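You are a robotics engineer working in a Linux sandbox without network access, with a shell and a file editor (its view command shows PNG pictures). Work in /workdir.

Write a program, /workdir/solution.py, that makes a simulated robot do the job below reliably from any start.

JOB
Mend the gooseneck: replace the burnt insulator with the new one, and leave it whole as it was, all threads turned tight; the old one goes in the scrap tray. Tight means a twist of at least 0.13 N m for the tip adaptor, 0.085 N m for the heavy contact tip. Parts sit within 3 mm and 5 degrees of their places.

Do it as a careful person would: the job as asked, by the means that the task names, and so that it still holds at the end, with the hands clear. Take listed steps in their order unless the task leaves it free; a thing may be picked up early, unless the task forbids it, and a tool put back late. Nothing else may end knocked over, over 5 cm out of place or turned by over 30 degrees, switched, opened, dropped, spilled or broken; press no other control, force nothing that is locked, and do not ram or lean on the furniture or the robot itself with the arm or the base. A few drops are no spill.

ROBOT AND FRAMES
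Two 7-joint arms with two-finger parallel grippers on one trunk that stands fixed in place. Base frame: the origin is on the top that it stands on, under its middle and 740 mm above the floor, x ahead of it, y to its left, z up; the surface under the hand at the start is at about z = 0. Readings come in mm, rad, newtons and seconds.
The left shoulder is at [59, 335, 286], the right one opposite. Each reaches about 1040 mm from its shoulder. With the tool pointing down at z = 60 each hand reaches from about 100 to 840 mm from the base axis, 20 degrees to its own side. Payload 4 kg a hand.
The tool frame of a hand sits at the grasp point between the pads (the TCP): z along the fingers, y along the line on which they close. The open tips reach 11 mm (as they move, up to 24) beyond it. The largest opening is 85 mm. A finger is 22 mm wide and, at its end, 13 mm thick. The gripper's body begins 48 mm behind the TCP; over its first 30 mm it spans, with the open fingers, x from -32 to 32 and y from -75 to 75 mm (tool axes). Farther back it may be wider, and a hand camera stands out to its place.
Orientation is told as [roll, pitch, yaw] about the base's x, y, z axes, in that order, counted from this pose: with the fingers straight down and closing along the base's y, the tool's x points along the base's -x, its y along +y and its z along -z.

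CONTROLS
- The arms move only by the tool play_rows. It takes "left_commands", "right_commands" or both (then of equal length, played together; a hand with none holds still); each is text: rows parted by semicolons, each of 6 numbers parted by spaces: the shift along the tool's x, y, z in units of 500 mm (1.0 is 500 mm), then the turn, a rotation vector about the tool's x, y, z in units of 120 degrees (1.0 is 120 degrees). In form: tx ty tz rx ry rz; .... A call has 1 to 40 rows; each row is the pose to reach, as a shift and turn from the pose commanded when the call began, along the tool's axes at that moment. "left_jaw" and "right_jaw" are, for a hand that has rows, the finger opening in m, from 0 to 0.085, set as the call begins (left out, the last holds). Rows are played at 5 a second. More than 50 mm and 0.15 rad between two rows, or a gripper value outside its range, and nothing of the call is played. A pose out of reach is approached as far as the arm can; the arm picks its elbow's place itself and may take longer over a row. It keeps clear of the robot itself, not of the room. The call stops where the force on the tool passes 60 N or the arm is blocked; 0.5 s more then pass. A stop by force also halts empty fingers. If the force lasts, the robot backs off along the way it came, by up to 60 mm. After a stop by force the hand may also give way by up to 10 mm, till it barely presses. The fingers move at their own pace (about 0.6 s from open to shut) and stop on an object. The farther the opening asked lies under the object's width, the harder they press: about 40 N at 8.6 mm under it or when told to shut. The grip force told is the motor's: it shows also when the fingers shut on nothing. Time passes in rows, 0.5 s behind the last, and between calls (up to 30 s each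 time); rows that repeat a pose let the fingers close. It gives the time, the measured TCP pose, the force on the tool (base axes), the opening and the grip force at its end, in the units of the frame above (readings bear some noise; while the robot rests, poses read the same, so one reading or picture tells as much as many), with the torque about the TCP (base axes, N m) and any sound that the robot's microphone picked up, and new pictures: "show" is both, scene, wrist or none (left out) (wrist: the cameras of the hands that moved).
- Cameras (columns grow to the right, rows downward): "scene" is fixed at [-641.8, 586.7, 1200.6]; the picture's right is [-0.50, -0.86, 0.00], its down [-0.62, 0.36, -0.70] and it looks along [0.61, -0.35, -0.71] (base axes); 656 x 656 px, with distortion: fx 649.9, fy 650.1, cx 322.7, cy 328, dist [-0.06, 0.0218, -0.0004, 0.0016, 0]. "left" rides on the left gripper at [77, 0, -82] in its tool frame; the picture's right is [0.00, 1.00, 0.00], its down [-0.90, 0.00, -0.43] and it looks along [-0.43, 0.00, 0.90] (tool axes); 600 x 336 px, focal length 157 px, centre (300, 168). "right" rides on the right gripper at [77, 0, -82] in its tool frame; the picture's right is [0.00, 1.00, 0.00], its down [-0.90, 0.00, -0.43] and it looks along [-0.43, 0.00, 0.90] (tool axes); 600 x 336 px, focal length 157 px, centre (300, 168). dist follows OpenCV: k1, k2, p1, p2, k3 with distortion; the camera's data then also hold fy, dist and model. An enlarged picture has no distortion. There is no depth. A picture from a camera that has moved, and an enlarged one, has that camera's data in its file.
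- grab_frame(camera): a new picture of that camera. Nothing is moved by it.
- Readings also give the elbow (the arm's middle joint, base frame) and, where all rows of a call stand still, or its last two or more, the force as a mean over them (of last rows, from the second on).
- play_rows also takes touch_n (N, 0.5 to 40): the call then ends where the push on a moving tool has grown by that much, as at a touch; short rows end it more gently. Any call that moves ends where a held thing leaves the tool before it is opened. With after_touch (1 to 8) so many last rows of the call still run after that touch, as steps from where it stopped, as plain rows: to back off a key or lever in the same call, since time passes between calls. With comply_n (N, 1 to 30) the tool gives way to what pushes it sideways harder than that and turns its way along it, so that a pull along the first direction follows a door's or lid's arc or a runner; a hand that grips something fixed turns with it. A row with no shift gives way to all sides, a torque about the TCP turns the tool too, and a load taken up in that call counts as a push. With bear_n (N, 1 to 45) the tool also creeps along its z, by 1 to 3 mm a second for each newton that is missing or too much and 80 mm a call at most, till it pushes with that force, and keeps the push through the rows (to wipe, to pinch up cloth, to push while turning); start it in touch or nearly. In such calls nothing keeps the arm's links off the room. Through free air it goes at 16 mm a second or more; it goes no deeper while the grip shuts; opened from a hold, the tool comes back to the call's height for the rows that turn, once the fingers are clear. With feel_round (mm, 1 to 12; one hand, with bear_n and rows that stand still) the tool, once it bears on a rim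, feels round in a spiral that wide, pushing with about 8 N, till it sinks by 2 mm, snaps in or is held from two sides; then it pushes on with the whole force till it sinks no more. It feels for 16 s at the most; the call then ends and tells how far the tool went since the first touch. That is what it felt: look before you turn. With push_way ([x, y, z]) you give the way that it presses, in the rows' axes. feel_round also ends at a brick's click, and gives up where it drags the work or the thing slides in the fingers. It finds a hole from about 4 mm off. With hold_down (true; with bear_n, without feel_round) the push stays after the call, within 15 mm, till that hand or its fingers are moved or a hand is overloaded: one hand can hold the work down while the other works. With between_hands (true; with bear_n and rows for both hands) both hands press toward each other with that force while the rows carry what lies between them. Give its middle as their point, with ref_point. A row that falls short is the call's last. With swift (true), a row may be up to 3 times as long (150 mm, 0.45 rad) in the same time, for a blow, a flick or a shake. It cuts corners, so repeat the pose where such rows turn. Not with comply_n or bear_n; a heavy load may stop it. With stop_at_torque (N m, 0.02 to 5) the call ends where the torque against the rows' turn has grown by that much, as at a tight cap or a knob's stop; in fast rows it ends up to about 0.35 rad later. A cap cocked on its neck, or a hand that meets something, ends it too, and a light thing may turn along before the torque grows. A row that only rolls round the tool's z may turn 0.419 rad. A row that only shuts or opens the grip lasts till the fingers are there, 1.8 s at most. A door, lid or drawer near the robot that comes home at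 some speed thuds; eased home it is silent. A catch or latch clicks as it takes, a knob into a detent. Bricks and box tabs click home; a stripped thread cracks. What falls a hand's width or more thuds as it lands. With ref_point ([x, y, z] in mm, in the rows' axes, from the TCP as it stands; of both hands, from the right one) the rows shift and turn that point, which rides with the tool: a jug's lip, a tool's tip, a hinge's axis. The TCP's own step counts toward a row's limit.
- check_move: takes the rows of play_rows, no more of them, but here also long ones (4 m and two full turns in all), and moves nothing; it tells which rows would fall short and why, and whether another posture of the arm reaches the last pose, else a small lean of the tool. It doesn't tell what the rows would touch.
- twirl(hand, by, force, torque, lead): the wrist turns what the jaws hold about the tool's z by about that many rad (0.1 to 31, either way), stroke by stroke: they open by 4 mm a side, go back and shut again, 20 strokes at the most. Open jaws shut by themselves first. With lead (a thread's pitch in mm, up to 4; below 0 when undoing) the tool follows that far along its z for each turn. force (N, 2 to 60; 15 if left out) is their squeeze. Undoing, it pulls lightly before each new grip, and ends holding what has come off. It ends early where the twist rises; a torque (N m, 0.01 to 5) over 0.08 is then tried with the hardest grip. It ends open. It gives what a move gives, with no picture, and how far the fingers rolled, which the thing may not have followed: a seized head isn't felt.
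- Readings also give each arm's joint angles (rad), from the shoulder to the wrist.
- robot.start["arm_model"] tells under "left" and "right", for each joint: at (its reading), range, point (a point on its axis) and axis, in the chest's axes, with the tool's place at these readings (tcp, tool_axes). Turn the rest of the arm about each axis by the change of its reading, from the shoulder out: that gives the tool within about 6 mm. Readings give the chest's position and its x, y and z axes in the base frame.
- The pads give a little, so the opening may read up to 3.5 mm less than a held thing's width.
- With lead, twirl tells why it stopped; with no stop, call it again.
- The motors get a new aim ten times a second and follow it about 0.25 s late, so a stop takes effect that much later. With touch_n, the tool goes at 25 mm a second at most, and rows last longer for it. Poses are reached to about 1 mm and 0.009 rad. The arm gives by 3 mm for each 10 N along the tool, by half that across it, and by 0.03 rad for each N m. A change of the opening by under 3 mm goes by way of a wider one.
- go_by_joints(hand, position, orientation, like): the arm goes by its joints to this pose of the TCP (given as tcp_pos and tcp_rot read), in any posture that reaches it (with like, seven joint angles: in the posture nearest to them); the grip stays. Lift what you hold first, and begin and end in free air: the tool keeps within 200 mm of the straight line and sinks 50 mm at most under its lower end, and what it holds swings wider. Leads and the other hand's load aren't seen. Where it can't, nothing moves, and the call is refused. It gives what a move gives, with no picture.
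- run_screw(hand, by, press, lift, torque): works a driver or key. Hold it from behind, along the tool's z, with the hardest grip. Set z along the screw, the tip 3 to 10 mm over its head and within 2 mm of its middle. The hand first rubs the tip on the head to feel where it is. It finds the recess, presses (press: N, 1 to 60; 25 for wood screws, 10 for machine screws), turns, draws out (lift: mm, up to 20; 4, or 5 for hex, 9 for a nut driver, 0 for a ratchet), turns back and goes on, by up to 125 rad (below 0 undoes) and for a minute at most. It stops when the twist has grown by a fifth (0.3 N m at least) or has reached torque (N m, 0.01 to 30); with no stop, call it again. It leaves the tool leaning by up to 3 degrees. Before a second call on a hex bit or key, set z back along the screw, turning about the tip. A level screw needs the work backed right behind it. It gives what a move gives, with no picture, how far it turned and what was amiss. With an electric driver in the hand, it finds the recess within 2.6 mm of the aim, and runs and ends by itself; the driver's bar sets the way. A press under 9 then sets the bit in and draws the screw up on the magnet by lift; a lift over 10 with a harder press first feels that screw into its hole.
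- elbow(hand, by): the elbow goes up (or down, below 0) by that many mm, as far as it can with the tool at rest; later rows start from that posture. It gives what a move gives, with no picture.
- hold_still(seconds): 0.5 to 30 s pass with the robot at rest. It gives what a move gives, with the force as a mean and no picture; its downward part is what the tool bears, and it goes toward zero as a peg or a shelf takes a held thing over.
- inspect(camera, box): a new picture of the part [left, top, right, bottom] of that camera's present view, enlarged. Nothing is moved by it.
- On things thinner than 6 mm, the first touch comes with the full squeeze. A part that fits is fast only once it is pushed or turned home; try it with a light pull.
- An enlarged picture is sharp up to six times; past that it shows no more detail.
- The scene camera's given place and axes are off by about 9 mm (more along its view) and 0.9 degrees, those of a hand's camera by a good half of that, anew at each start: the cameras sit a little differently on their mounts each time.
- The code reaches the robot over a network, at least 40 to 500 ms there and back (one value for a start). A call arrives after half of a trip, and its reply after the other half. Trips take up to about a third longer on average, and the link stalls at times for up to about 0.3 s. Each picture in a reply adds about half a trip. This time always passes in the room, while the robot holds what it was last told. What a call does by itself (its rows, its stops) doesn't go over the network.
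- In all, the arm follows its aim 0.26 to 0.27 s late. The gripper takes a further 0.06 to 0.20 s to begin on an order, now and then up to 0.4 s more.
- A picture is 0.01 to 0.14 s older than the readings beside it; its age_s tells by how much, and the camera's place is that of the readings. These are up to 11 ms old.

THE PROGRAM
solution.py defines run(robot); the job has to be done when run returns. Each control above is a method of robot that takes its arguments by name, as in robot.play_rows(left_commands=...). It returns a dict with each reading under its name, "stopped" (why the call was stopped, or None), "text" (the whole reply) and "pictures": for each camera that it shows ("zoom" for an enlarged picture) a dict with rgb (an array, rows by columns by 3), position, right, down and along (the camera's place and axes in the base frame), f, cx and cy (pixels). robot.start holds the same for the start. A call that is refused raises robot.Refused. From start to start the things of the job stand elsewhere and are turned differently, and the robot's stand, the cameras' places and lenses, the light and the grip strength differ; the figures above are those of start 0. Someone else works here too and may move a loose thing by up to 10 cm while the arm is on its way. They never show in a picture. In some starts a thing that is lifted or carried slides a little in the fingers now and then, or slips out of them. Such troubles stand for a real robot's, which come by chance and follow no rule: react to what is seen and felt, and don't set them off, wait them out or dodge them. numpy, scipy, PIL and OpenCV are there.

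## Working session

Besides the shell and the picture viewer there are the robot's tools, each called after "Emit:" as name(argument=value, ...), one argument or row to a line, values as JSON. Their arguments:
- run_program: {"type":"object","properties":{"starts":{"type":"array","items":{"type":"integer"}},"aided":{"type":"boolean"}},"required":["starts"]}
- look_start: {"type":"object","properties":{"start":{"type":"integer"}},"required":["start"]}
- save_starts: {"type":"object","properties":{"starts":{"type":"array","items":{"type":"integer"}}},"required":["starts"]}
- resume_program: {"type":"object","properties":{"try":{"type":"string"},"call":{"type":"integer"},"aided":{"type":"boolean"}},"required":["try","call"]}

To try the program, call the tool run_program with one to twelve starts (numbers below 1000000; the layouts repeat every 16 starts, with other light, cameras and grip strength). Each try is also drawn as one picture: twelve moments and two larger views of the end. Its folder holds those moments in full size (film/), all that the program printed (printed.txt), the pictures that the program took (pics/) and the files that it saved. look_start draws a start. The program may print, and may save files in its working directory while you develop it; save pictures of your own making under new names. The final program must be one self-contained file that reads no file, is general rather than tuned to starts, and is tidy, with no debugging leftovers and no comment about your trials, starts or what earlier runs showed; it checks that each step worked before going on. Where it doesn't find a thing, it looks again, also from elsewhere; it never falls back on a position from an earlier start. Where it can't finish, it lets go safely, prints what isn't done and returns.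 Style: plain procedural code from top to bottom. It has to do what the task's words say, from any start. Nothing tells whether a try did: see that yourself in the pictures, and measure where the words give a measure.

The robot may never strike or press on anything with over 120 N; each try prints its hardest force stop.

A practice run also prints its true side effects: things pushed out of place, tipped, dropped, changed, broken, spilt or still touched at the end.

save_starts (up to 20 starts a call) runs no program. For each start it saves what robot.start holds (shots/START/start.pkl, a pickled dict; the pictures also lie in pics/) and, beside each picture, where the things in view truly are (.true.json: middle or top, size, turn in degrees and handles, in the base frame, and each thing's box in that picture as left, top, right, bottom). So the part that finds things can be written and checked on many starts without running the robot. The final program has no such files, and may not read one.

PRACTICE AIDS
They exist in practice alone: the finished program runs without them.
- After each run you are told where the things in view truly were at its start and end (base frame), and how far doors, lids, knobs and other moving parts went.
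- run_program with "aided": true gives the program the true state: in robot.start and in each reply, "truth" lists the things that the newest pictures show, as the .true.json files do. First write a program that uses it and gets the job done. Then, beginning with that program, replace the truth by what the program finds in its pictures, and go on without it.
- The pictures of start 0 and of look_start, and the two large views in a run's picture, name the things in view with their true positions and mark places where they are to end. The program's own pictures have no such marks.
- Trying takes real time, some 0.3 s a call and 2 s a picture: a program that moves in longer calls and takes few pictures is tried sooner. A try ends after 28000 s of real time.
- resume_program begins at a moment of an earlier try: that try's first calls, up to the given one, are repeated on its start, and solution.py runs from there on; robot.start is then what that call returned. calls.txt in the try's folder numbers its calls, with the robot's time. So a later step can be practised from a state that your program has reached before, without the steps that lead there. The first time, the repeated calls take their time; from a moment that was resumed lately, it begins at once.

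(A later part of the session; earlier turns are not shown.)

View /workdir/pics/v.png

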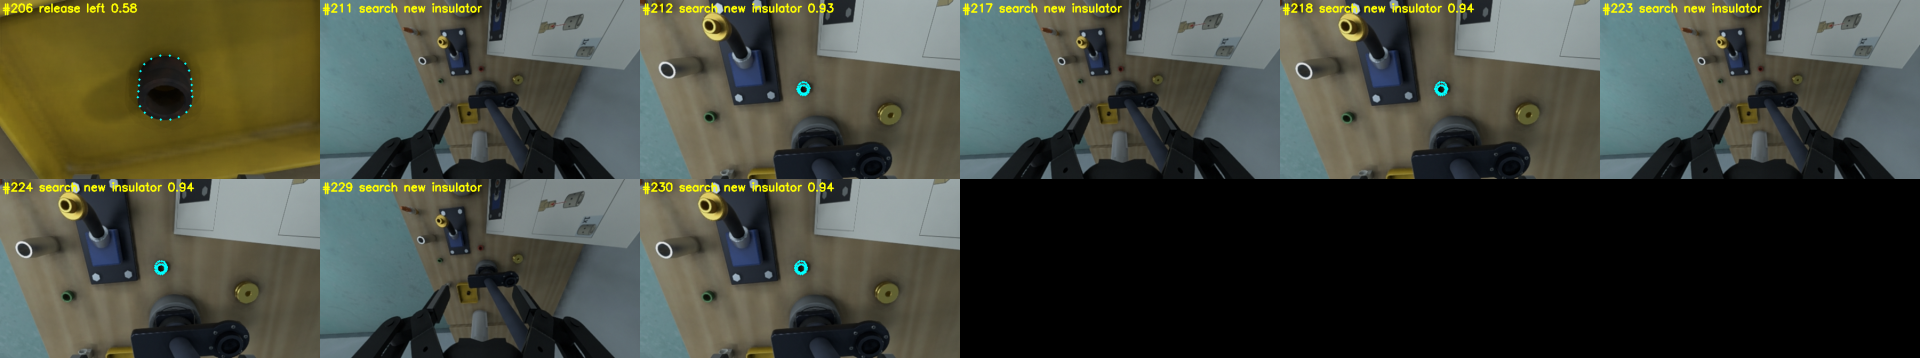

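View /workdir/runs/024_start3/film.png

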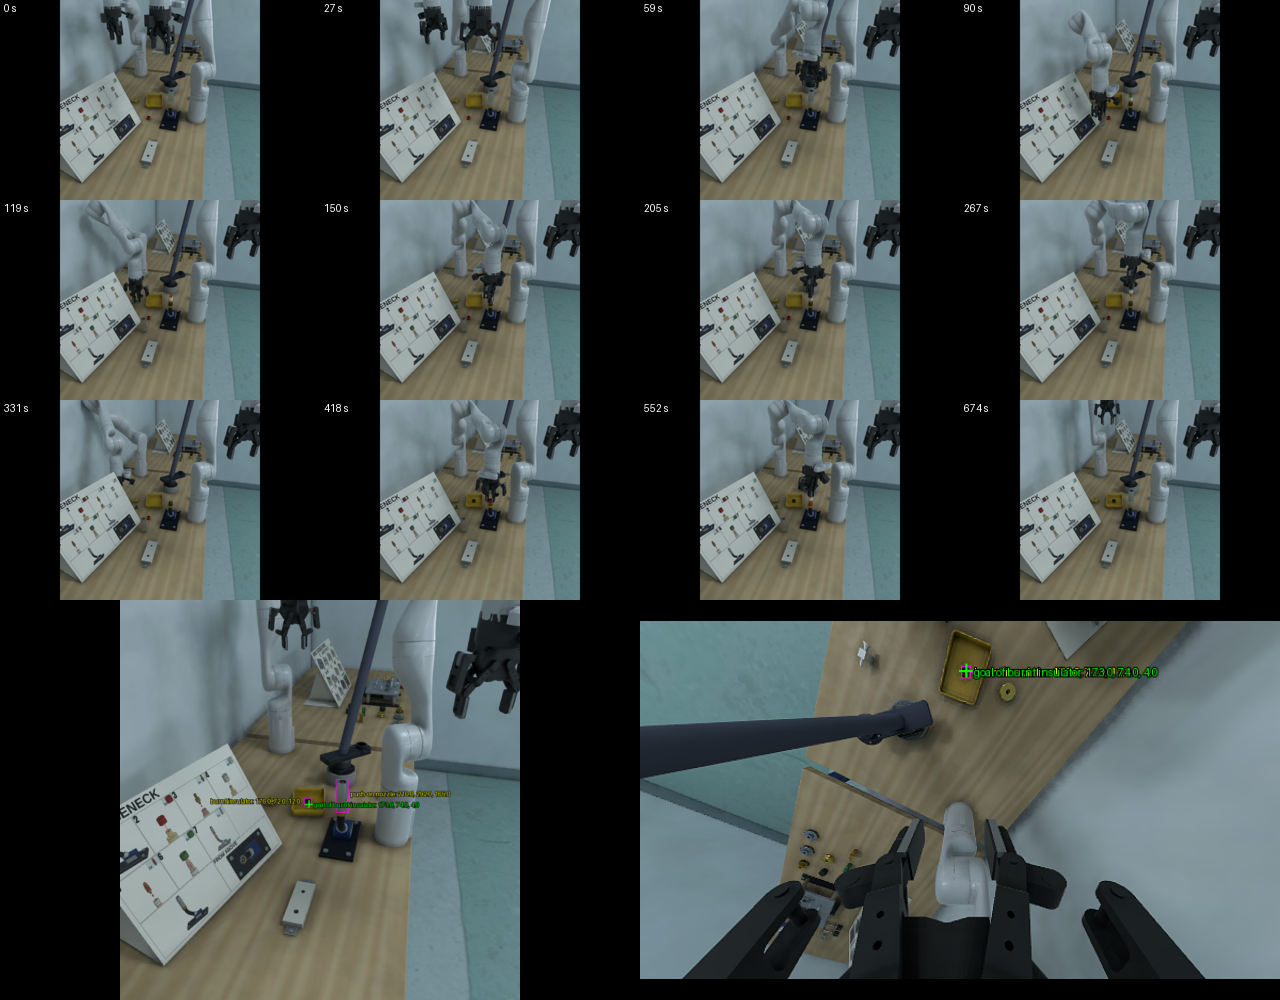

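```bash
cd /workdir && wc -l src/*.py dev/*.py && cat mk.sh && cat src/1_head.py src/2_see.py
```

```text
  126 src/1_head.py
  268 src/2_see.py
  238 src/3_move.py
  565 src/4_job.py
  102 dev/base.py
   73 dev/base2.py
  125 dev/base3.py
   16 dev/cam.py
   26 dev/col.py
   32 dev/colstat.py
    9 dev/ed.py
    8 dev/feel.py
   66 dev/hooks.py
  123 dev/mech.py
   35 dev/rv.py
   18 dev/show.py
   17 dev/t1.py
   12 dev/t2.py
   10 dev/t3.py
   14 dev/tsee.py
 1883 total
#!/bin/sh
# mk.sh final | mk.sh dev [extra files]
cd /workdir
if [ "$1" = final ]; then cat src/*.py > solution.py; else shift; cat src/*.py dev/hooks.py "$@" > solution.py; fi
python3 -m py_compile solution.py && rm -rf __pycache__
"""Mends the gooseneck: swaps its burnt insulator for the new one.

One arm, the worker, takes off the nozzle and the spatter guard, unscrews the "head" (adaptor,
diffuser and contact tip in one piece), stands them on the bench, swaps the insulators and builds
all up again. The other arm helps with what lies out of the worker's reach.

Lengths are in mm, angles in rad. A pose of a hand is [x, y, z, yaw, pitch] of its TCP.
A place of a part is [x, y, z, heading, lean]: the middle of its foot and the way its axis points.
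A site of a large thing is [x, y, yaw].
"""
import re
from types import SimpleNamespace

import cv2
import numpy as np
from scipy.optimize import least_squares
from scipy.spatial.transform import Rotation

HANDS = ('left', 'right')
SHOULDER = {'left': np.array([60.0, 330.0, 286.0]), 'right': np.array([60.0, -330.0, 286.0])}
OUTWARD = {'left': 1, 'right': -1}
TURN = 2 * np.pi
HEX = TURN / 6
DOWN = np.diag([-1.0, 1.0, -1.0])
UP = np.array([0.0, 0.0, 1.0])
X, Y, Z, YAW, PITCH = np.eye(5)
ROLLS = np.arange(0.35, TURN - 0.3, 0.35)  # yaws that the wrist allows, from the arm's bearing

LEAD = 1.25  # of the adaptor's thread
THREAD = 4.5  # how far the head sinks as it is screwed in
TIGHT = 0.19  # N m on the tip, which passes through both threads
SURE = 0.4  # the least likeness at which a part counts as seen

# Ranges of log(red/green), log(blue/green) and log(brightness), counted from the bench's wood.
COLOURS = {
    'wood': ((-0.06, 0.07), (-0.14, 0.10), (-1.0, 0.6)),
    'plate': ((-0.30, -0.13), (0.26, 0.47), (-2.0, -0.45)),
    'blue': ((-0.80, -0.22), (0.50, 1.20), (-1.3, 0.4)),
    'yellow': ((-0.05, 0.22), (-1.60, -0.25), (-1.3, 0.7)),
    'white': ((-0.22, -0.05), (0.10, 0.36), (-0.4, 1.3)),
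    'steel': ((-0.35, -0.02), (0.10, 0.50), (-0.6, 1.5)),
    'red': ((0.22, 1.60), (-0.05, 0.50), (-1.9, 0.6)),
    'green': ((-0.90, -0.20), (-0.25, 0.19), (-1.7, 0.6)),
    'copper': ((0.15, 0.80), (-0.50, 0.08), (-1.5, 0.9)),
    'burnt': ((-0.08, 0.30), (0.08, 0.36), (-1.9, -0.4)),
}

# shape: stretches (from height, radius, to height, radius, colour) along the axis; bore: radius
# of the opening on top; home: height of the foot on the gooseneck; draw: how far it is lifted to
# come off; grip: height of the TCP over the foot, and width: between the pads there; waist: the
# height at which it is gripped when it lies.
PARTS = {
    'nozzle': SimpleNamespace(
        shape=[(0, 14, 62, 14, 'steel'), (62, 14, 80, 11.5, 'steel')],
        bore=9, home=125, draw=95, grip=65, width=27.7, waist=42),
    'guard': SimpleNamespace(
        shape=[(0, 10.3, 14, 10.3, 'green')],
        bore=7.7, home=171, draw=50, grip=26.5, width=20.2, waist=7),
    'head': SimpleNamespace(
        shape=[(12, 9, 23, 9, 'yellow'), (23, 9.2, 41, 9.2, 'white'),
               (41, 6.5, 58, 6.5, 'copper'), (58, 5.8, 72.5, 3.5, 'copper')],
        bore=0, home=130, draw=35, grip=68, width=12.5, waist=31),
    'burnt insulator': SimpleNamespace(
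        shape=[(0, 10.5, 16, 10.5, 'burnt')],
        bore=0, home=125, draw=35, grip=26.5, width=20.7, waist=8),
    'new insulator': SimpleNamespace(
        shape=[(0, 10.5, 16, 10.5, 'red')],
        bore=7.5, home=125, draw=35, grip=26.5, width=20.7, waist=8),
}

CELL = 5
GRID = np.stack(np.meshgrid(np.arange(-400, 900, CELL), np.arange(-800, 800, CELL),
                            indexing='ij'), -1).astype(float)

S = SimpleNamespace()  # what is known of the robot and the bench; filled by begin()


class Setback(Exception):
    """A try that failed and may be made again."""


def unit(vectors):
    return vectors / (np.linalg.norm(vectors, axis=-1, keepdims=True) + 1e-9)


def toward(angle):
    return np.array([np.cos(angle), np.sin(angle), 0.0])


def apart(points, point):
    """Distance as seen from above."""
    return np.linalg.norm(points[..., :2] - point[:2], axis=-1)


def lattice(*ranges):
    """All combinations of the given values, one to a row."""
    return np.stack(np.meshgrid(*ranges, indexing='ij'), -1).reshape(-1, len(ranges)).astype(float)


def border(left, right, half_width, z, count=9):
    """Points round a rectangle."""
    return np.vstack([lattice(np.linspace(left, right, count), [-half_width, half_width], [z]),
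                      lattice([left, right], np.linspace(-half_width, half_width, count), [z])])


def placed(points, site):
    """Points given in the frame of a thing at that site, in the base frame."""
    return Rotation.from_euler('z', site[2]).apply(points) + [site[0], site[1], 0]


def within(points, site, left, right, half_width):
    """Whether the points lie over that rectangle of a thing."""
    offsets = points[..., :2] - site[:2]
    along, across = offsets @ toward(site[2])[:2], offsets @ toward(site[2] + np.pi / 2)[:2]
    return (left < along) & (along < right) & (np.abs(across) < half_width)


def other(hand):
    return HANDS[hand == 'left']


def call(name, **arguments):
    reply = getattr(S.robot, name)(**arguments)
    S.read.update(reply)
    return reply


# ---------------------------------------------------------------- pictures

def log_colour(rgb):
    level = np.log(cv2.GaussianBlur(rgb.astype(np.float32), (0, 0), 0.6) + 6)
    return np.dstack([level[..., 0] - level[..., 1], level[..., 2] - level[..., 1], level.mean(-1)])


def wood_colour(views):
    """The bench's colour as one camera sees it: the large, mildly warm share of its pictures."""
    colours = np.concatenate([view.colour[::3, ::3].reshape(-1, 3) for view in views])
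    warmth = colours[:, 0] - colours[:, 1]
    chosen = (warmth > 0.05) & (warmth < 0.6)
    for _ in range(4):
        if not chosen.any():
            raise Setback('the bench is not in sight')
        wood = np.median(colours[chosen], 0)
        chosen = np.abs(warmth - wood[0] + wood[1]) < 0.1
    return wood


def make_view(hand, picture):
    return SimpleNamespace(
        hand=hand, colour=log_colour(picture['rgb']), f=picture['f'],
        position=np.array(picture['position'], float),
        centre=np.array([picture['cx'], picture['cy']]) - 0.5,
        axes=np.column_stack([picture['right'], picture['down'], picture['along']]))


def look(hand):
    view = make_view(hand, call('grab_frame', camera=hand)['pictures'][hand])
    S.views.append(view)
    return view


def zoom(hand, point, size):
    """An enlarged view, about that many mm high, around the point."""
    first, (position, axes) = S.first_view[hand]
    now, now_axes = tool(hand)
    turn = now_axes @ axes.T
    view = SimpleNamespace(hand=hand, f=first.f, centre=first.centre, axes=turn @ first.axes,
                           position=now + turn @ (first.position - position))
    whole = np.array(first.colour.shape[1::-1])
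    share = np.clip(size * view.f / np.linalg.norm(point - view.position) / whole[1], 1 / 6, 0.9)
    half = np.round(whole * share / 2).astype(int)
    middle = np.clip(project(view, point), half, whole - half).astype(int)
    box = np.r_[middle - half, middle + half].tolist()
    return make_view(hand, call('inspect', camera=hand, box=box)['pictures']['zoom'])


def mask(view, colour):
    low, high = (np.array(COLOURS[colour]).T + S.wood[view.hand]).astype(float)
    return cv2.inRange(view.colour, low, high).astype(np.float32) / 255


def camera(view, mount=None):
    """Place and axes of a view's camera, with the error of its mount taken out."""
    mount = S.mount[view.hand] if mount is None else mount
    return view.position + view.axes @ mount[:3], view.axes @ Rotation.from_rotvec(mount[3:]).as_matrix()


def project(view, points, mount=None):
    position, axes = camera(view, mount)
    seen = (points - position) @ axes
    return seen[..., :2] / np.maximum(seen[..., 2:], 1e-2) * view.f + view.centre


def sample(image, pixels, border_mode=cv2.BORDER_CONSTANT):
    pixels = np.clip(pixels, -9, 9999).astype(np.float32)
    return cv2.remap(image, pixels[..., 0], pixels[..., 1], cv2.INTER_LINEAR, borderMode=border_mode)


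# ---------------------------------------------------------------- large things on the bench

def layer(views, colour, height):
    """For each cell at that height, the share of the views that show the colour there."""
    points = np.dstack([GRID, np.full(GRID.shape[:2], float(height))])
    hits, count = 0, 0
    for view in views:
        pixels = project(view, points)
        open_view = np.ones(view.colour.shape[:2], np.float32)
        open_view[200:] = 0  # the hand's own fingers
        hits += sample(mask(view, colour) * open_view, pixels)
        count += sample(open_view, pixels)
    return hits / (count + 0.3)


def match(views, pattern, yaws, least, near=None, reach=0):
    """The site at which a pattern of (colour, weight, points) fits best, if it scores enough."""
    pad = 60
    layers = {(colour, z): np.pad(layer(views, colour, z), pad)
              for colour, _, points in pattern for z in set(points[:, 2])}
    rows, columns = GRID.shape[:2]
    allowed = True if near is None else apart(GRID, near) < reach
    best, best_score = None, least
    for yaw in yaws:
        score = np.zeros((rows, columns), np.float32)
        for colour, weight, points in pattern:
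            shifts = np.round(placed(points, (0, 0, yaw))[:, :2] / CELL).astype(int) + pad
            for (i, j), z in zip(shifts, points[:, 2]):
                score += weight / len(points) * layers[colour, z][i:i + rows, j:j + columns]
        score *= allowed
        cell = np.unravel_index(np.argmax(score), score.shape)
        if score[cell] > best_score:
            best, best_score = np.r_[GRID[cell], yaw], score[cell]
    return best


def find_gooseneck(views, near=None):
    """Site of the nozzle's axis, found by the black plate and its blue block."""
    rim = border(-40, 114, 37, 10)
    pattern = [('plate', 0.3, rim), ('wood', -0.6, rim), ('wood', 0.3, border(-56, 130, 53, 0)),
               ('blue', 0.4, lattice([60, 70, 80], [-15, 0, 15], [35]))]
    yaws = np.arange(0, TURN, 0.05) if near is None else near[2] + np.arange(-0.2, 0.2, 0.01)
    return match(views, pattern, yaws, 0.35, near, 30)


def find_tray(views):
    pattern = [('yellow', 1.0, np.vstack([border(-54, 54, 39, 15), border(-25, 25, 15, 15)])),
               ('yellow', -1.0, border(-78, 78, 63, 15))]
    return match(views, pattern, np.arange(0, np.pi, 0.1), 0.35, S.neck, 650)


def on_sheet(across, rises):
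    """Points on the leaflet's leaning sheet, counted from the middle of its lower edge."""
    grid = lattice(across, rises)
    return np.column_stack([grid[:, 0], 0.5 * grid[:, 1], grid[:, 1]])


def find_leaflet(views):
    """Site of the leaflet, which stands behind the gooseneck and faces the same way."""
    inside = on_sheet(np.linspace(-200, 200, 9), [10, 90, 170, 250])
    before = lattice(np.linspace(-200, 200, 9), [-12], [0])
    beside = on_sheet([-225, 225], [10, 90, 170])
    pattern = [('white', 0.6, inside), ('wood', -1.0, inside), ('wood', 0.3, before), ('wood', 0.1, beside)]
    return match(views, pattern, S.neck[2] + np.arange(-0.6, 0.6, 0.03), 0.3, S.neck, 480)


def mark_bare(views):
    """Notes the cells at which these views show the bare bench."""
    points = np.dstack([GRID, np.zeros(GRID.shape[:2])])
    for view in views:
        wood = cv2.erode(mask(view, 'wood'), np.ones((3, 3)))
        S.bare |= sample(wood, project(view, points)) > 0.9


def floor_at(points):
    """Height of what a part would rest on there."""
    heights = 10.0 * within(points, S.neck, -48, 122, 45)
    return heights if S.tray is None else np.where(within(points, S.tray, -65, 65, 50), 4.0, heights)


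# ---------------------------------------------------------------- the parts in pictures

def axis_of(places):
    heading, lean = places[..., 3], places[..., 4]
    return np.stack([np.sin(lean) * np.cos(heading), np.sin(lean) * np.sin(heading), np.cos(lean)], -1)


def length_of(name):
    return PARTS[name].shape[-1][2]


def radius_of(name):
    return max(stretch[1] for stretch in PARTS[name].shape)


def point_on(places, height):
    return places[..., :3] + height * axis_of(places)


def moved_along(places, distance):
    return np.concatenate([point_on(places, distance), places[..., 3:]], -1)


def stands(place):
    return np.cos(place[4]) > 0.7


def on_neck(place):
    return place[2] > 100


def contour(name, standing):
    """Points on a part's outline: height, radius, angle from the camera's side, the outward
    direction (along the radius, along the axis) and the colour within."""
    part = PARTS[name]
    _, _, top, top_radius, top_colour = part.shape[-1]
    foot, foot_radius, _, _, foot_colour = part.shape[0]
    circle, half = np.arange(0, TURN, TURN / 20), np.linspace(-1.3, 1.3, 8)
    points = [(top, part.bore, a, -1, 0, top_colour) for a in circle if standing and part.bore]
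    if standing and name == 'nozzle':  # its sides mirror the bench, only the rim shows
        return points + [(top, top_radius, a, 1, 0, top_colour) for a in circle]
    points += [(top - 0.3, top_radius - 0.3, np.pi + a, 1, 1, top_colour) for a in half]
    points += [(foot + 0.3, foot_radius - 0.3, a, 1, -1, foot_colour) for a in half]
    for low, low_radius, high, high_radius, colour in part.shape:
        for share in np.linspace(0.15, 0.85, 3 + int(high - low) // 12):
            height, radius = low + share * (high - low), low_radius + share * (high_radius - low_radius)
            points += [(height, radius, a, 1, 0, colour) for a in (-np.pi / 2, np.pi / 2)]
    return points


def likeness(view, name, places, span):
    """From 0 to 1 for each place: how well the part's outline, looked at span mm to both
    sides, parts its own colour from another one."""
    points = contour(name, stands(places[0]))
    height, radius, angle, outward, onward = (np.array([p[k] for p in points])[:, None] for k in range(5))
    colours = np.array([p[5] for p in points])
    eye = camera(view)[0]
    reach = max(1.2, span * view.f / np.linalg.norm(point_on(places, length_of(name)).mean(0) - eye))
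    image = cv2.GaussianBlur(view.colour, (0, 0), 0.45 * reach)
    masks = {colour: cv2.GaussianBlur(mask(view, colour), (0, 0), 0.45 * reach) for colour in set(colours)}
    scores = []
    for batch in np.array_split(places, len(places) // 4000 + 1):
        axis = axis_of(batch)[:, None]
        sight = eye - point_on(batch, length_of(name) / 2)[:, None]
        facing = (sight * axis).sum(-1, keepdims=True)
        near_side = unit(sight - facing * axis) * np.where(facing > 0, 1, -1)
        radial = np.cos(angle) * near_side + np.sin(angle) * np.cross(axis, near_side)
        edge = batch[:, None, :3] + height * axis + radius * radial
        pixels = project(view, edge)
        normal = reach * unit(project(view, edge + 0.1 * (outward * radial + onward * axis)) - pixels)
        inner, outer = (sample(image, pixels + side * normal, cv2.BORDER_REPLICATE) for side in (-1, 1))
        step = np.tanh(np.linalg.norm(outer - inner, axis=-1) / 0.3)
        for colour, own in masks.items():
            step[:, colours == colour] *= sample(own, (pixels - normal)[:, colours == colour])
        scores.append(step.mean(1))
    return np.concatenate(scores)


def fit(view, name, places, span=1.0):
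    """The best of these places, bettered in the ways in which the part can move, and its likeness."""
    moves = [Z] if on_neck(places[0]) else [X, Y] if stands(places[0]) else [X, Y, 0.06 * YAW]
    return refine(view, name, places, moves, span)


def refine(view, name, places, moves, span=1.0):
    steps = lattice(*[[-1, 0, 1]] * len(moves)) @ np.array(moves)
    middle = length_of(name) / 2
    for scale in (span, span, 1, 1, 0.5, 0.5, 0.25, 0.25, 0.12):
        scores = likeness(view, name, places, max(0.6, scale))
        best = places[np.argmax(scores)]
        places = moved_along(moved_along(best, middle) + scale * steps, -middle)
    return best, scores.max()


def around(place, reach, step, turns=(0,)):
    """Places on a square about this one."""
    shifts = np.arange(-reach, reach + 0.01, step)
    return place + lattice(shifts, shifts, [0], turns, [0])


def calibrate(views, name, places):
    """Sets a camera's mount from views of one part, which each of them saw at a place of its
    own. Gives the part's true place and the largest misfit that is left."""
    top = length_of(name) * axis_of(places[0])
    pixels = [project(view, point_on(place, length_of(name))) for view, place in zip(views, places)]

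    def misfit(guess):
        point = np.r_[guess[:2], places[0][2]] + top
        errors = [(project(view, point, guess[2:]) - pixel) / view.f * np.linalg.norm(point - view.position)
                  for view, pixel in zip(views, pixels)]
        return np.r_[np.ravel(errors), 0.2 * guess[2:5] / 3.5, 0.2 * guess[5:] / 0.006]

    result = least_squares(misfit, np.r_[places[0][:2], np.zeros(6)], x_scale=[1] * 5 + [0.005] * 3)
    S.mount[views[0].hand] = result.x[2:]
    return np.r_[result.x[:2], places[0][2:]], np.abs(result.fun[:-6]).max()
```

```bash
cd /workdir && cat src/3_move.py
```

```text
# ---------------------------------------------------------------- moving an arm

def frame(pose):
    return Rotation.from_euler('ZY', pose[3:5]).as_matrix() @ DOWN


def tool(hand):
    """Measured place and axes of the TCP."""
    axes = Rotation.from_euler('xyz', S.read[hand + '_tcp_rot']).as_matrix() @ DOWN
    return np.array(S.read[hand + '_tcp_pos'], float), axes


def bearing(hand, point):
    return np.arctan2(point[1] - SHOULDER[hand][1], point[0] - SHOULDER[hand][0])


def pose_at(hand, point, yaw, pitch=0.0):
    """A pose whose yaw is wound as the wrist has to take it."""
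    return np.r_[point[:3], bearing(hand, point) + (yaw - bearing(hand, point)) % TURN, pitch]


def take_measured_aim(hand):
    position, axes = tool(hand)
    yaw = np.arctan2(-axes[0, 1], axes[1, 1])
    S.aim[hand] = pose_at(hand, position, yaw, np.arctan2(-axes[:, 2] @ toward(yaw), -axes[2, 2]))
    S.axes[hand] = axes


def rows_along(start, way, step, turn=0.14):
    rows = []
    for end in way:
        change = end - start
        count = int(np.ceil(max(np.linalg.norm(change[:3]) / step, np.linalg.norm(change[3:]) / turn, 1e-9)))
        rows += [start + change * (index + 1) / count for index in range(count)]
        start = end
    return rows


def commands(hand, rows):
    lines, last = [], np.zeros(3)
    for row in rows:
        turn = Rotation.from_matrix(S.axes[hand].T @ frame(row)).as_rotvec()
        if np.linalg.norm(turn - last) > np.pi:
            turn -= TURN * unit(turn)
        last = turn
        shift = (row[:3] - S.aim[hand][:3]) @ S.axes[hand]
        lines.append(' '.join('%.6f' % value for value in np.r_[shift / 500, turn / (TURN / 3)]))
    return {hand + '_commands': '; '.join(lines)}


def play(hand, way, step=40, jaw=None, **options):
    """Moves through these poses. Tells whether the move ended early."""
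    if jaw is not None:
        options[hand + '_jaw'] = jaw / 1000
    rows = rows_along(S.aim[hand], way, step)
    for first in range(0, len(rows), 40):
        batch, start = rows[first:first + 40], S.aim[hand]
        reply = call('play_rows', **commands(hand, batch), **options)
        stopped, short = reply['stopped'] or '', 'out of reach' in reply['text']
        if "row's line" in reply['text']:
            line = batch[-1] - start
            share = (tool(hand)[0] - start[:3]) @ line[:3] / (line[:3] @ line[:3] + 1e-9)
            S.aim[hand] = start + share * line
            S.axes[hand] = frame(S.aim[hand])
        elif stopped or short or 'bear_n' in options:
            take_measured_aim(hand)
        else:
            S.aim[hand], S.axes[hand] = batch[-1], frame(batch[-1])
        if 'left the tool' in stopped and S.load[hand]:
            raise Setback('the %s slipped out of the fingers' % lose(hand))
        if 'limit' in stopped or 'blocked' in stopped:
            raise Setback('the %s arm was held up' % hand)
        if stopped or short:
            return True
    return False


def shift(hand, change, step=40, **options):
    return play(hand, [S.aim[hand] + change], step, **options)


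def set_jaw(hand, width):
    """Gives the opening that the fingers come to."""
    play(hand, [S.aim[hand]], jaw=width)
    return S.read[hand + '_grip_width']


def first_short_row(hand, rows):
    """Index of the first of these poses that the arm would not get to, or None."""
    text = call('check_move', **commands(hand, rows))['text']
    if 'every row is in reach' in text:
        return None
    row = re.search(r'row (\d+)', text)
    return int(row.group(1)) - 1 if row else 0


def lower(hand, goal, beyond, step):
    """Goes over the goal and straight down till something is touched. Gives the height left."""
    play(hand, [S.aim[hand] + (goal[:2] - tool(hand)[0][:2]) @ np.array([X, Y])] * 2)
    shift(hand, (goal[2] - beyond - S.aim[hand][2]) * Z, step, touch_n=3)
    return tool(hand)[0][2] - goal[2]


# ---------------------------------------------------------------- keeping clear

def balls(points, radius):
    return np.column_stack([points, np.full(len(points), radius)])


def obstacles(target=None):
    """What stands on the bench, as balls (x, y, z, radius), without what is right at the target."""
    plate = lattice(np.linspace(-42, 116, 14), np.linspace(-39, 39, 7), [7])
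    block = lattice(np.linspace(36, 79, 5), np.linspace(-18, 18, 4), [34])
    neck = np.vstack([np.linspace([45, 0, 45], [0, 0, 95], 7), [[0, 0, 108]]])
    things = [balls(placed(plate, S.neck), 7), balls(placed(block, S.neck), 9), balls(placed(neck, S.neck), 17),
              balls(lattice([0], [0], np.arange(20, 400, 40)), 45)]  # the last is the robot's mast
    if S.leaflet is not None:
        things.append(balls(placed(on_sheet(np.linspace(-215, 215, 19), np.linspace(5, 255, 12)), S.leaflet), 18))
    if S.tray is not None:
        things.append(balls(placed(border(-63, 63, 48, 21, 16), S.tray), 5))
    clutter = GRID[(cv2.dilate(S.bare.astype(np.uint8), np.ones((3, 3))) > 0) & ~S.bare]
    clutter = clutter[~within(clutter, S.neck, -63, 137, 60) & (apart(clutter, S.neck) < 700)]
    if S.tray is not None:
        clutter = clutter[~within(clutter, S.tray, -85, 85, 70)]
    things += [balls(np.column_stack([clutter, np.full(len(clutter), z)]), 3) for z in (12, 38)]
    for name, place in S.place.items():
        if target is None or apart(place, target) > 5:
            heights = np.linspace(radius_of(name) / 2, length_of(name) - radius_of(name) / 2, 6)
            things.append(balls(point_on(place, heights[:, None]), radius_of(name)))
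    things = np.vstack(things)
    return things if target is None or not on_neck(target) else things[apart(things, target) > 20]


def room(hand, poses, jaw, things):
    """The least distance from the hand, at any of these poses, to the things and the bench."""
    half = jaw / 2
    boxes = [((-20, -half - 35, -48), (20, half + 35, -14)), ((-34, -70, -85), (34, 70, -48)),
             ((-62, -46, -370), (45, 46, -70)), ((40, -22, -120), (108, 22, -72)),
             ((40, -50, -180), (103, 50, -140)), ((-11, -half - 14, -14), (11, half + 14, 24))]
    load = S.load[hand]
    if load:
        ends = np.array([load.foot, load.foot + length_of(load.name) * load.axis])
        girth = radius_of(load.name) * np.sqrt(np.maximum(1 - load.axis ** 2, 0))
        boxes.append((ends.min(0) - girth, ends.max(0) + girth))
    middle, size = np.mean(boxes, 1), np.ptp(boxes, axis=1) / 2
    least = np.inf
    for pose in poses:
        axes = frame(pose)
        near = things[np.linalg.norm(things[:, :3] - pose[:3] + 140 * axes[:, 2], axis=1) < 300]
        outside = np.abs(((near[:, :3] - pose[:3]) @ axes)[:, None] - middle) - size
        gaps = np.linalg.norm(np.maximum(outside, 0), axis=-1) - near[:, 3:]
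        heights = pose[2] + middle @ axes[2] - size @ np.abs(axes[2])
        least = min(least, gaps.min(initial=np.inf), heights[:5].min())
    return least


def in_reach(hand, pose):
    wrist = pose[:3] - 309 * frame(pose)[:, 2]
    roll = pose[3] - bearing(hand, wrist)
    return (250 < np.linalg.norm(wrist - SHOULDER[hand]) < 728 and apart(pose, SHOULDER[hand]) > 120
            and 0.3 < roll < TURN - 0.3)


def ranked(hand, poses, jaw, target=None):
    """Those of the poses that are in reach and have room above them, the handiest first."""
    things, rated = obstacles(target), []
    for pose in poses:
        if in_reach(hand, pose):
            gap = room(hand, [pose + rise * Z for rise in (0, 20, 45)], jaw, things)
            if gap > 2:
                rated.append((0.4 * abs(pose[3] - S.aim[hand][3]) + 6 * abs(pose[4]) - 0.2 * min(gap, 15), pose))
    return [pose for _, pose in sorted(rated, key=lambda pair: pair[0])]


def swing(hand, start, end, bulge):
    """Poses from start to end on an arc round the arm's base, bulging sideways by that angle."""
    ends = np.array([[apart(pose, SHOULDER[hand]), bearing(hand, pose), *pose[2:]] for pose in (start, end)])
    arc = np.linspace(*ends, len(rows_along(start, [end], 33)) + 1 + round(20 * abs(bulge)))
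    arc += bulge * np.sin(np.linspace(0, np.pi, len(arc)))[:, None] * [0, 1, 0, 1, 0]
    return [np.r_[SHOULDER[hand][:2] + radius * toward(angle)[:2], rest] for radius, angle, *rest in arc]


def route(hand, goal, end, jaw, things):
    """A clear way to the end pose, from which the hand can go on to the goal, or None."""
    start, checks = S.aim[hand], 0
    for bulge in (0, 0.3, -0.3):
        for height in (0, 110, 160, 210, 260, 295, 330, 370):
            arc = swing(hand, *(pose + max(height - pose[2], 0) * Z for pose in (start, end)), bulge)
            if height and height <= min(start[2], end[2]) or room(hand, arc, jaw, things) < 15:
                continue
            rows = rows_along(start, arc + [end], 40)
            rows = rows[:-1:len(rows) // 38 + 1] + [end, goal]
            short, checks = first_short_row(hand, rows), checks + 1
            if short is None:
                return arc + [end, end]
            if short >= len(rows) - 2 or checks == 4:
                return None
            if checks % 2 == 0:
                break
    return None


def go(hand, goals, above=0, jaw=None):
    """Brings the hand, clear of all things, that far above the first of the goals that it can get
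    to. Gives that goal, or None."""
    if goals and not S.resting[other(hand)]:
        rest(other(hand))
    things, width = obstacles(), max(jaw or 0, S.read[hand + '_grip_width'])
    for goal in goals[:20]:
        way = abs(goal[3] - S.aim[hand][3]) < 4.7 and route(hand, goal, goal + above * Z, width, things)
        if way:
            S.resting[hand] = False
            if not play(hand, way, jaw=jaw):
                return goal
    return None


def overhead(hand, point, height=290, roll=np.pi):
    """Poses high over the point, or as near to it as the arm gets, by preference at that roll."""
    angle = bearing(hand, point)
    radius = np.clip(apart(point, SHOULDER[hand]), 260, 650)
    spot = SHOULDER[hand][:2] + radius * toward(angle)[:2]
    return [np.r_[spot, height, angle + turn, 0] for turn in sorted(ROLLS, key=lambda turn: abs(turn - roll))]


def rest(hand):
    """Draws the arm back out of the other one's way."""
    angle = bearing(hand, S.neck) + (0 if hand == S.worker else OUTWARD[hand] * np.pi / 2)
    if S.aim[hand][2] < 320:
        inward = SHOULDER[hand] + 420 * toward(bearing(hand, S.aim[hand]))
        go(hand, overhead(hand, inward, 360))
    spot = np.r_[SHOULDER[hand][:2] + 230 * toward(angle)[:2], 450]
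    call('go_by_joints', hand=hand, position=spot.tolist(), orientation=[0, 0, angle % TURN - np.pi],
         like=[-OUTWARD[hand] * angle, -0.2, 0, 1.57, 0, 1.76, 0])
    take_measured_aim(hand)
    S.resting[hand] = True
```

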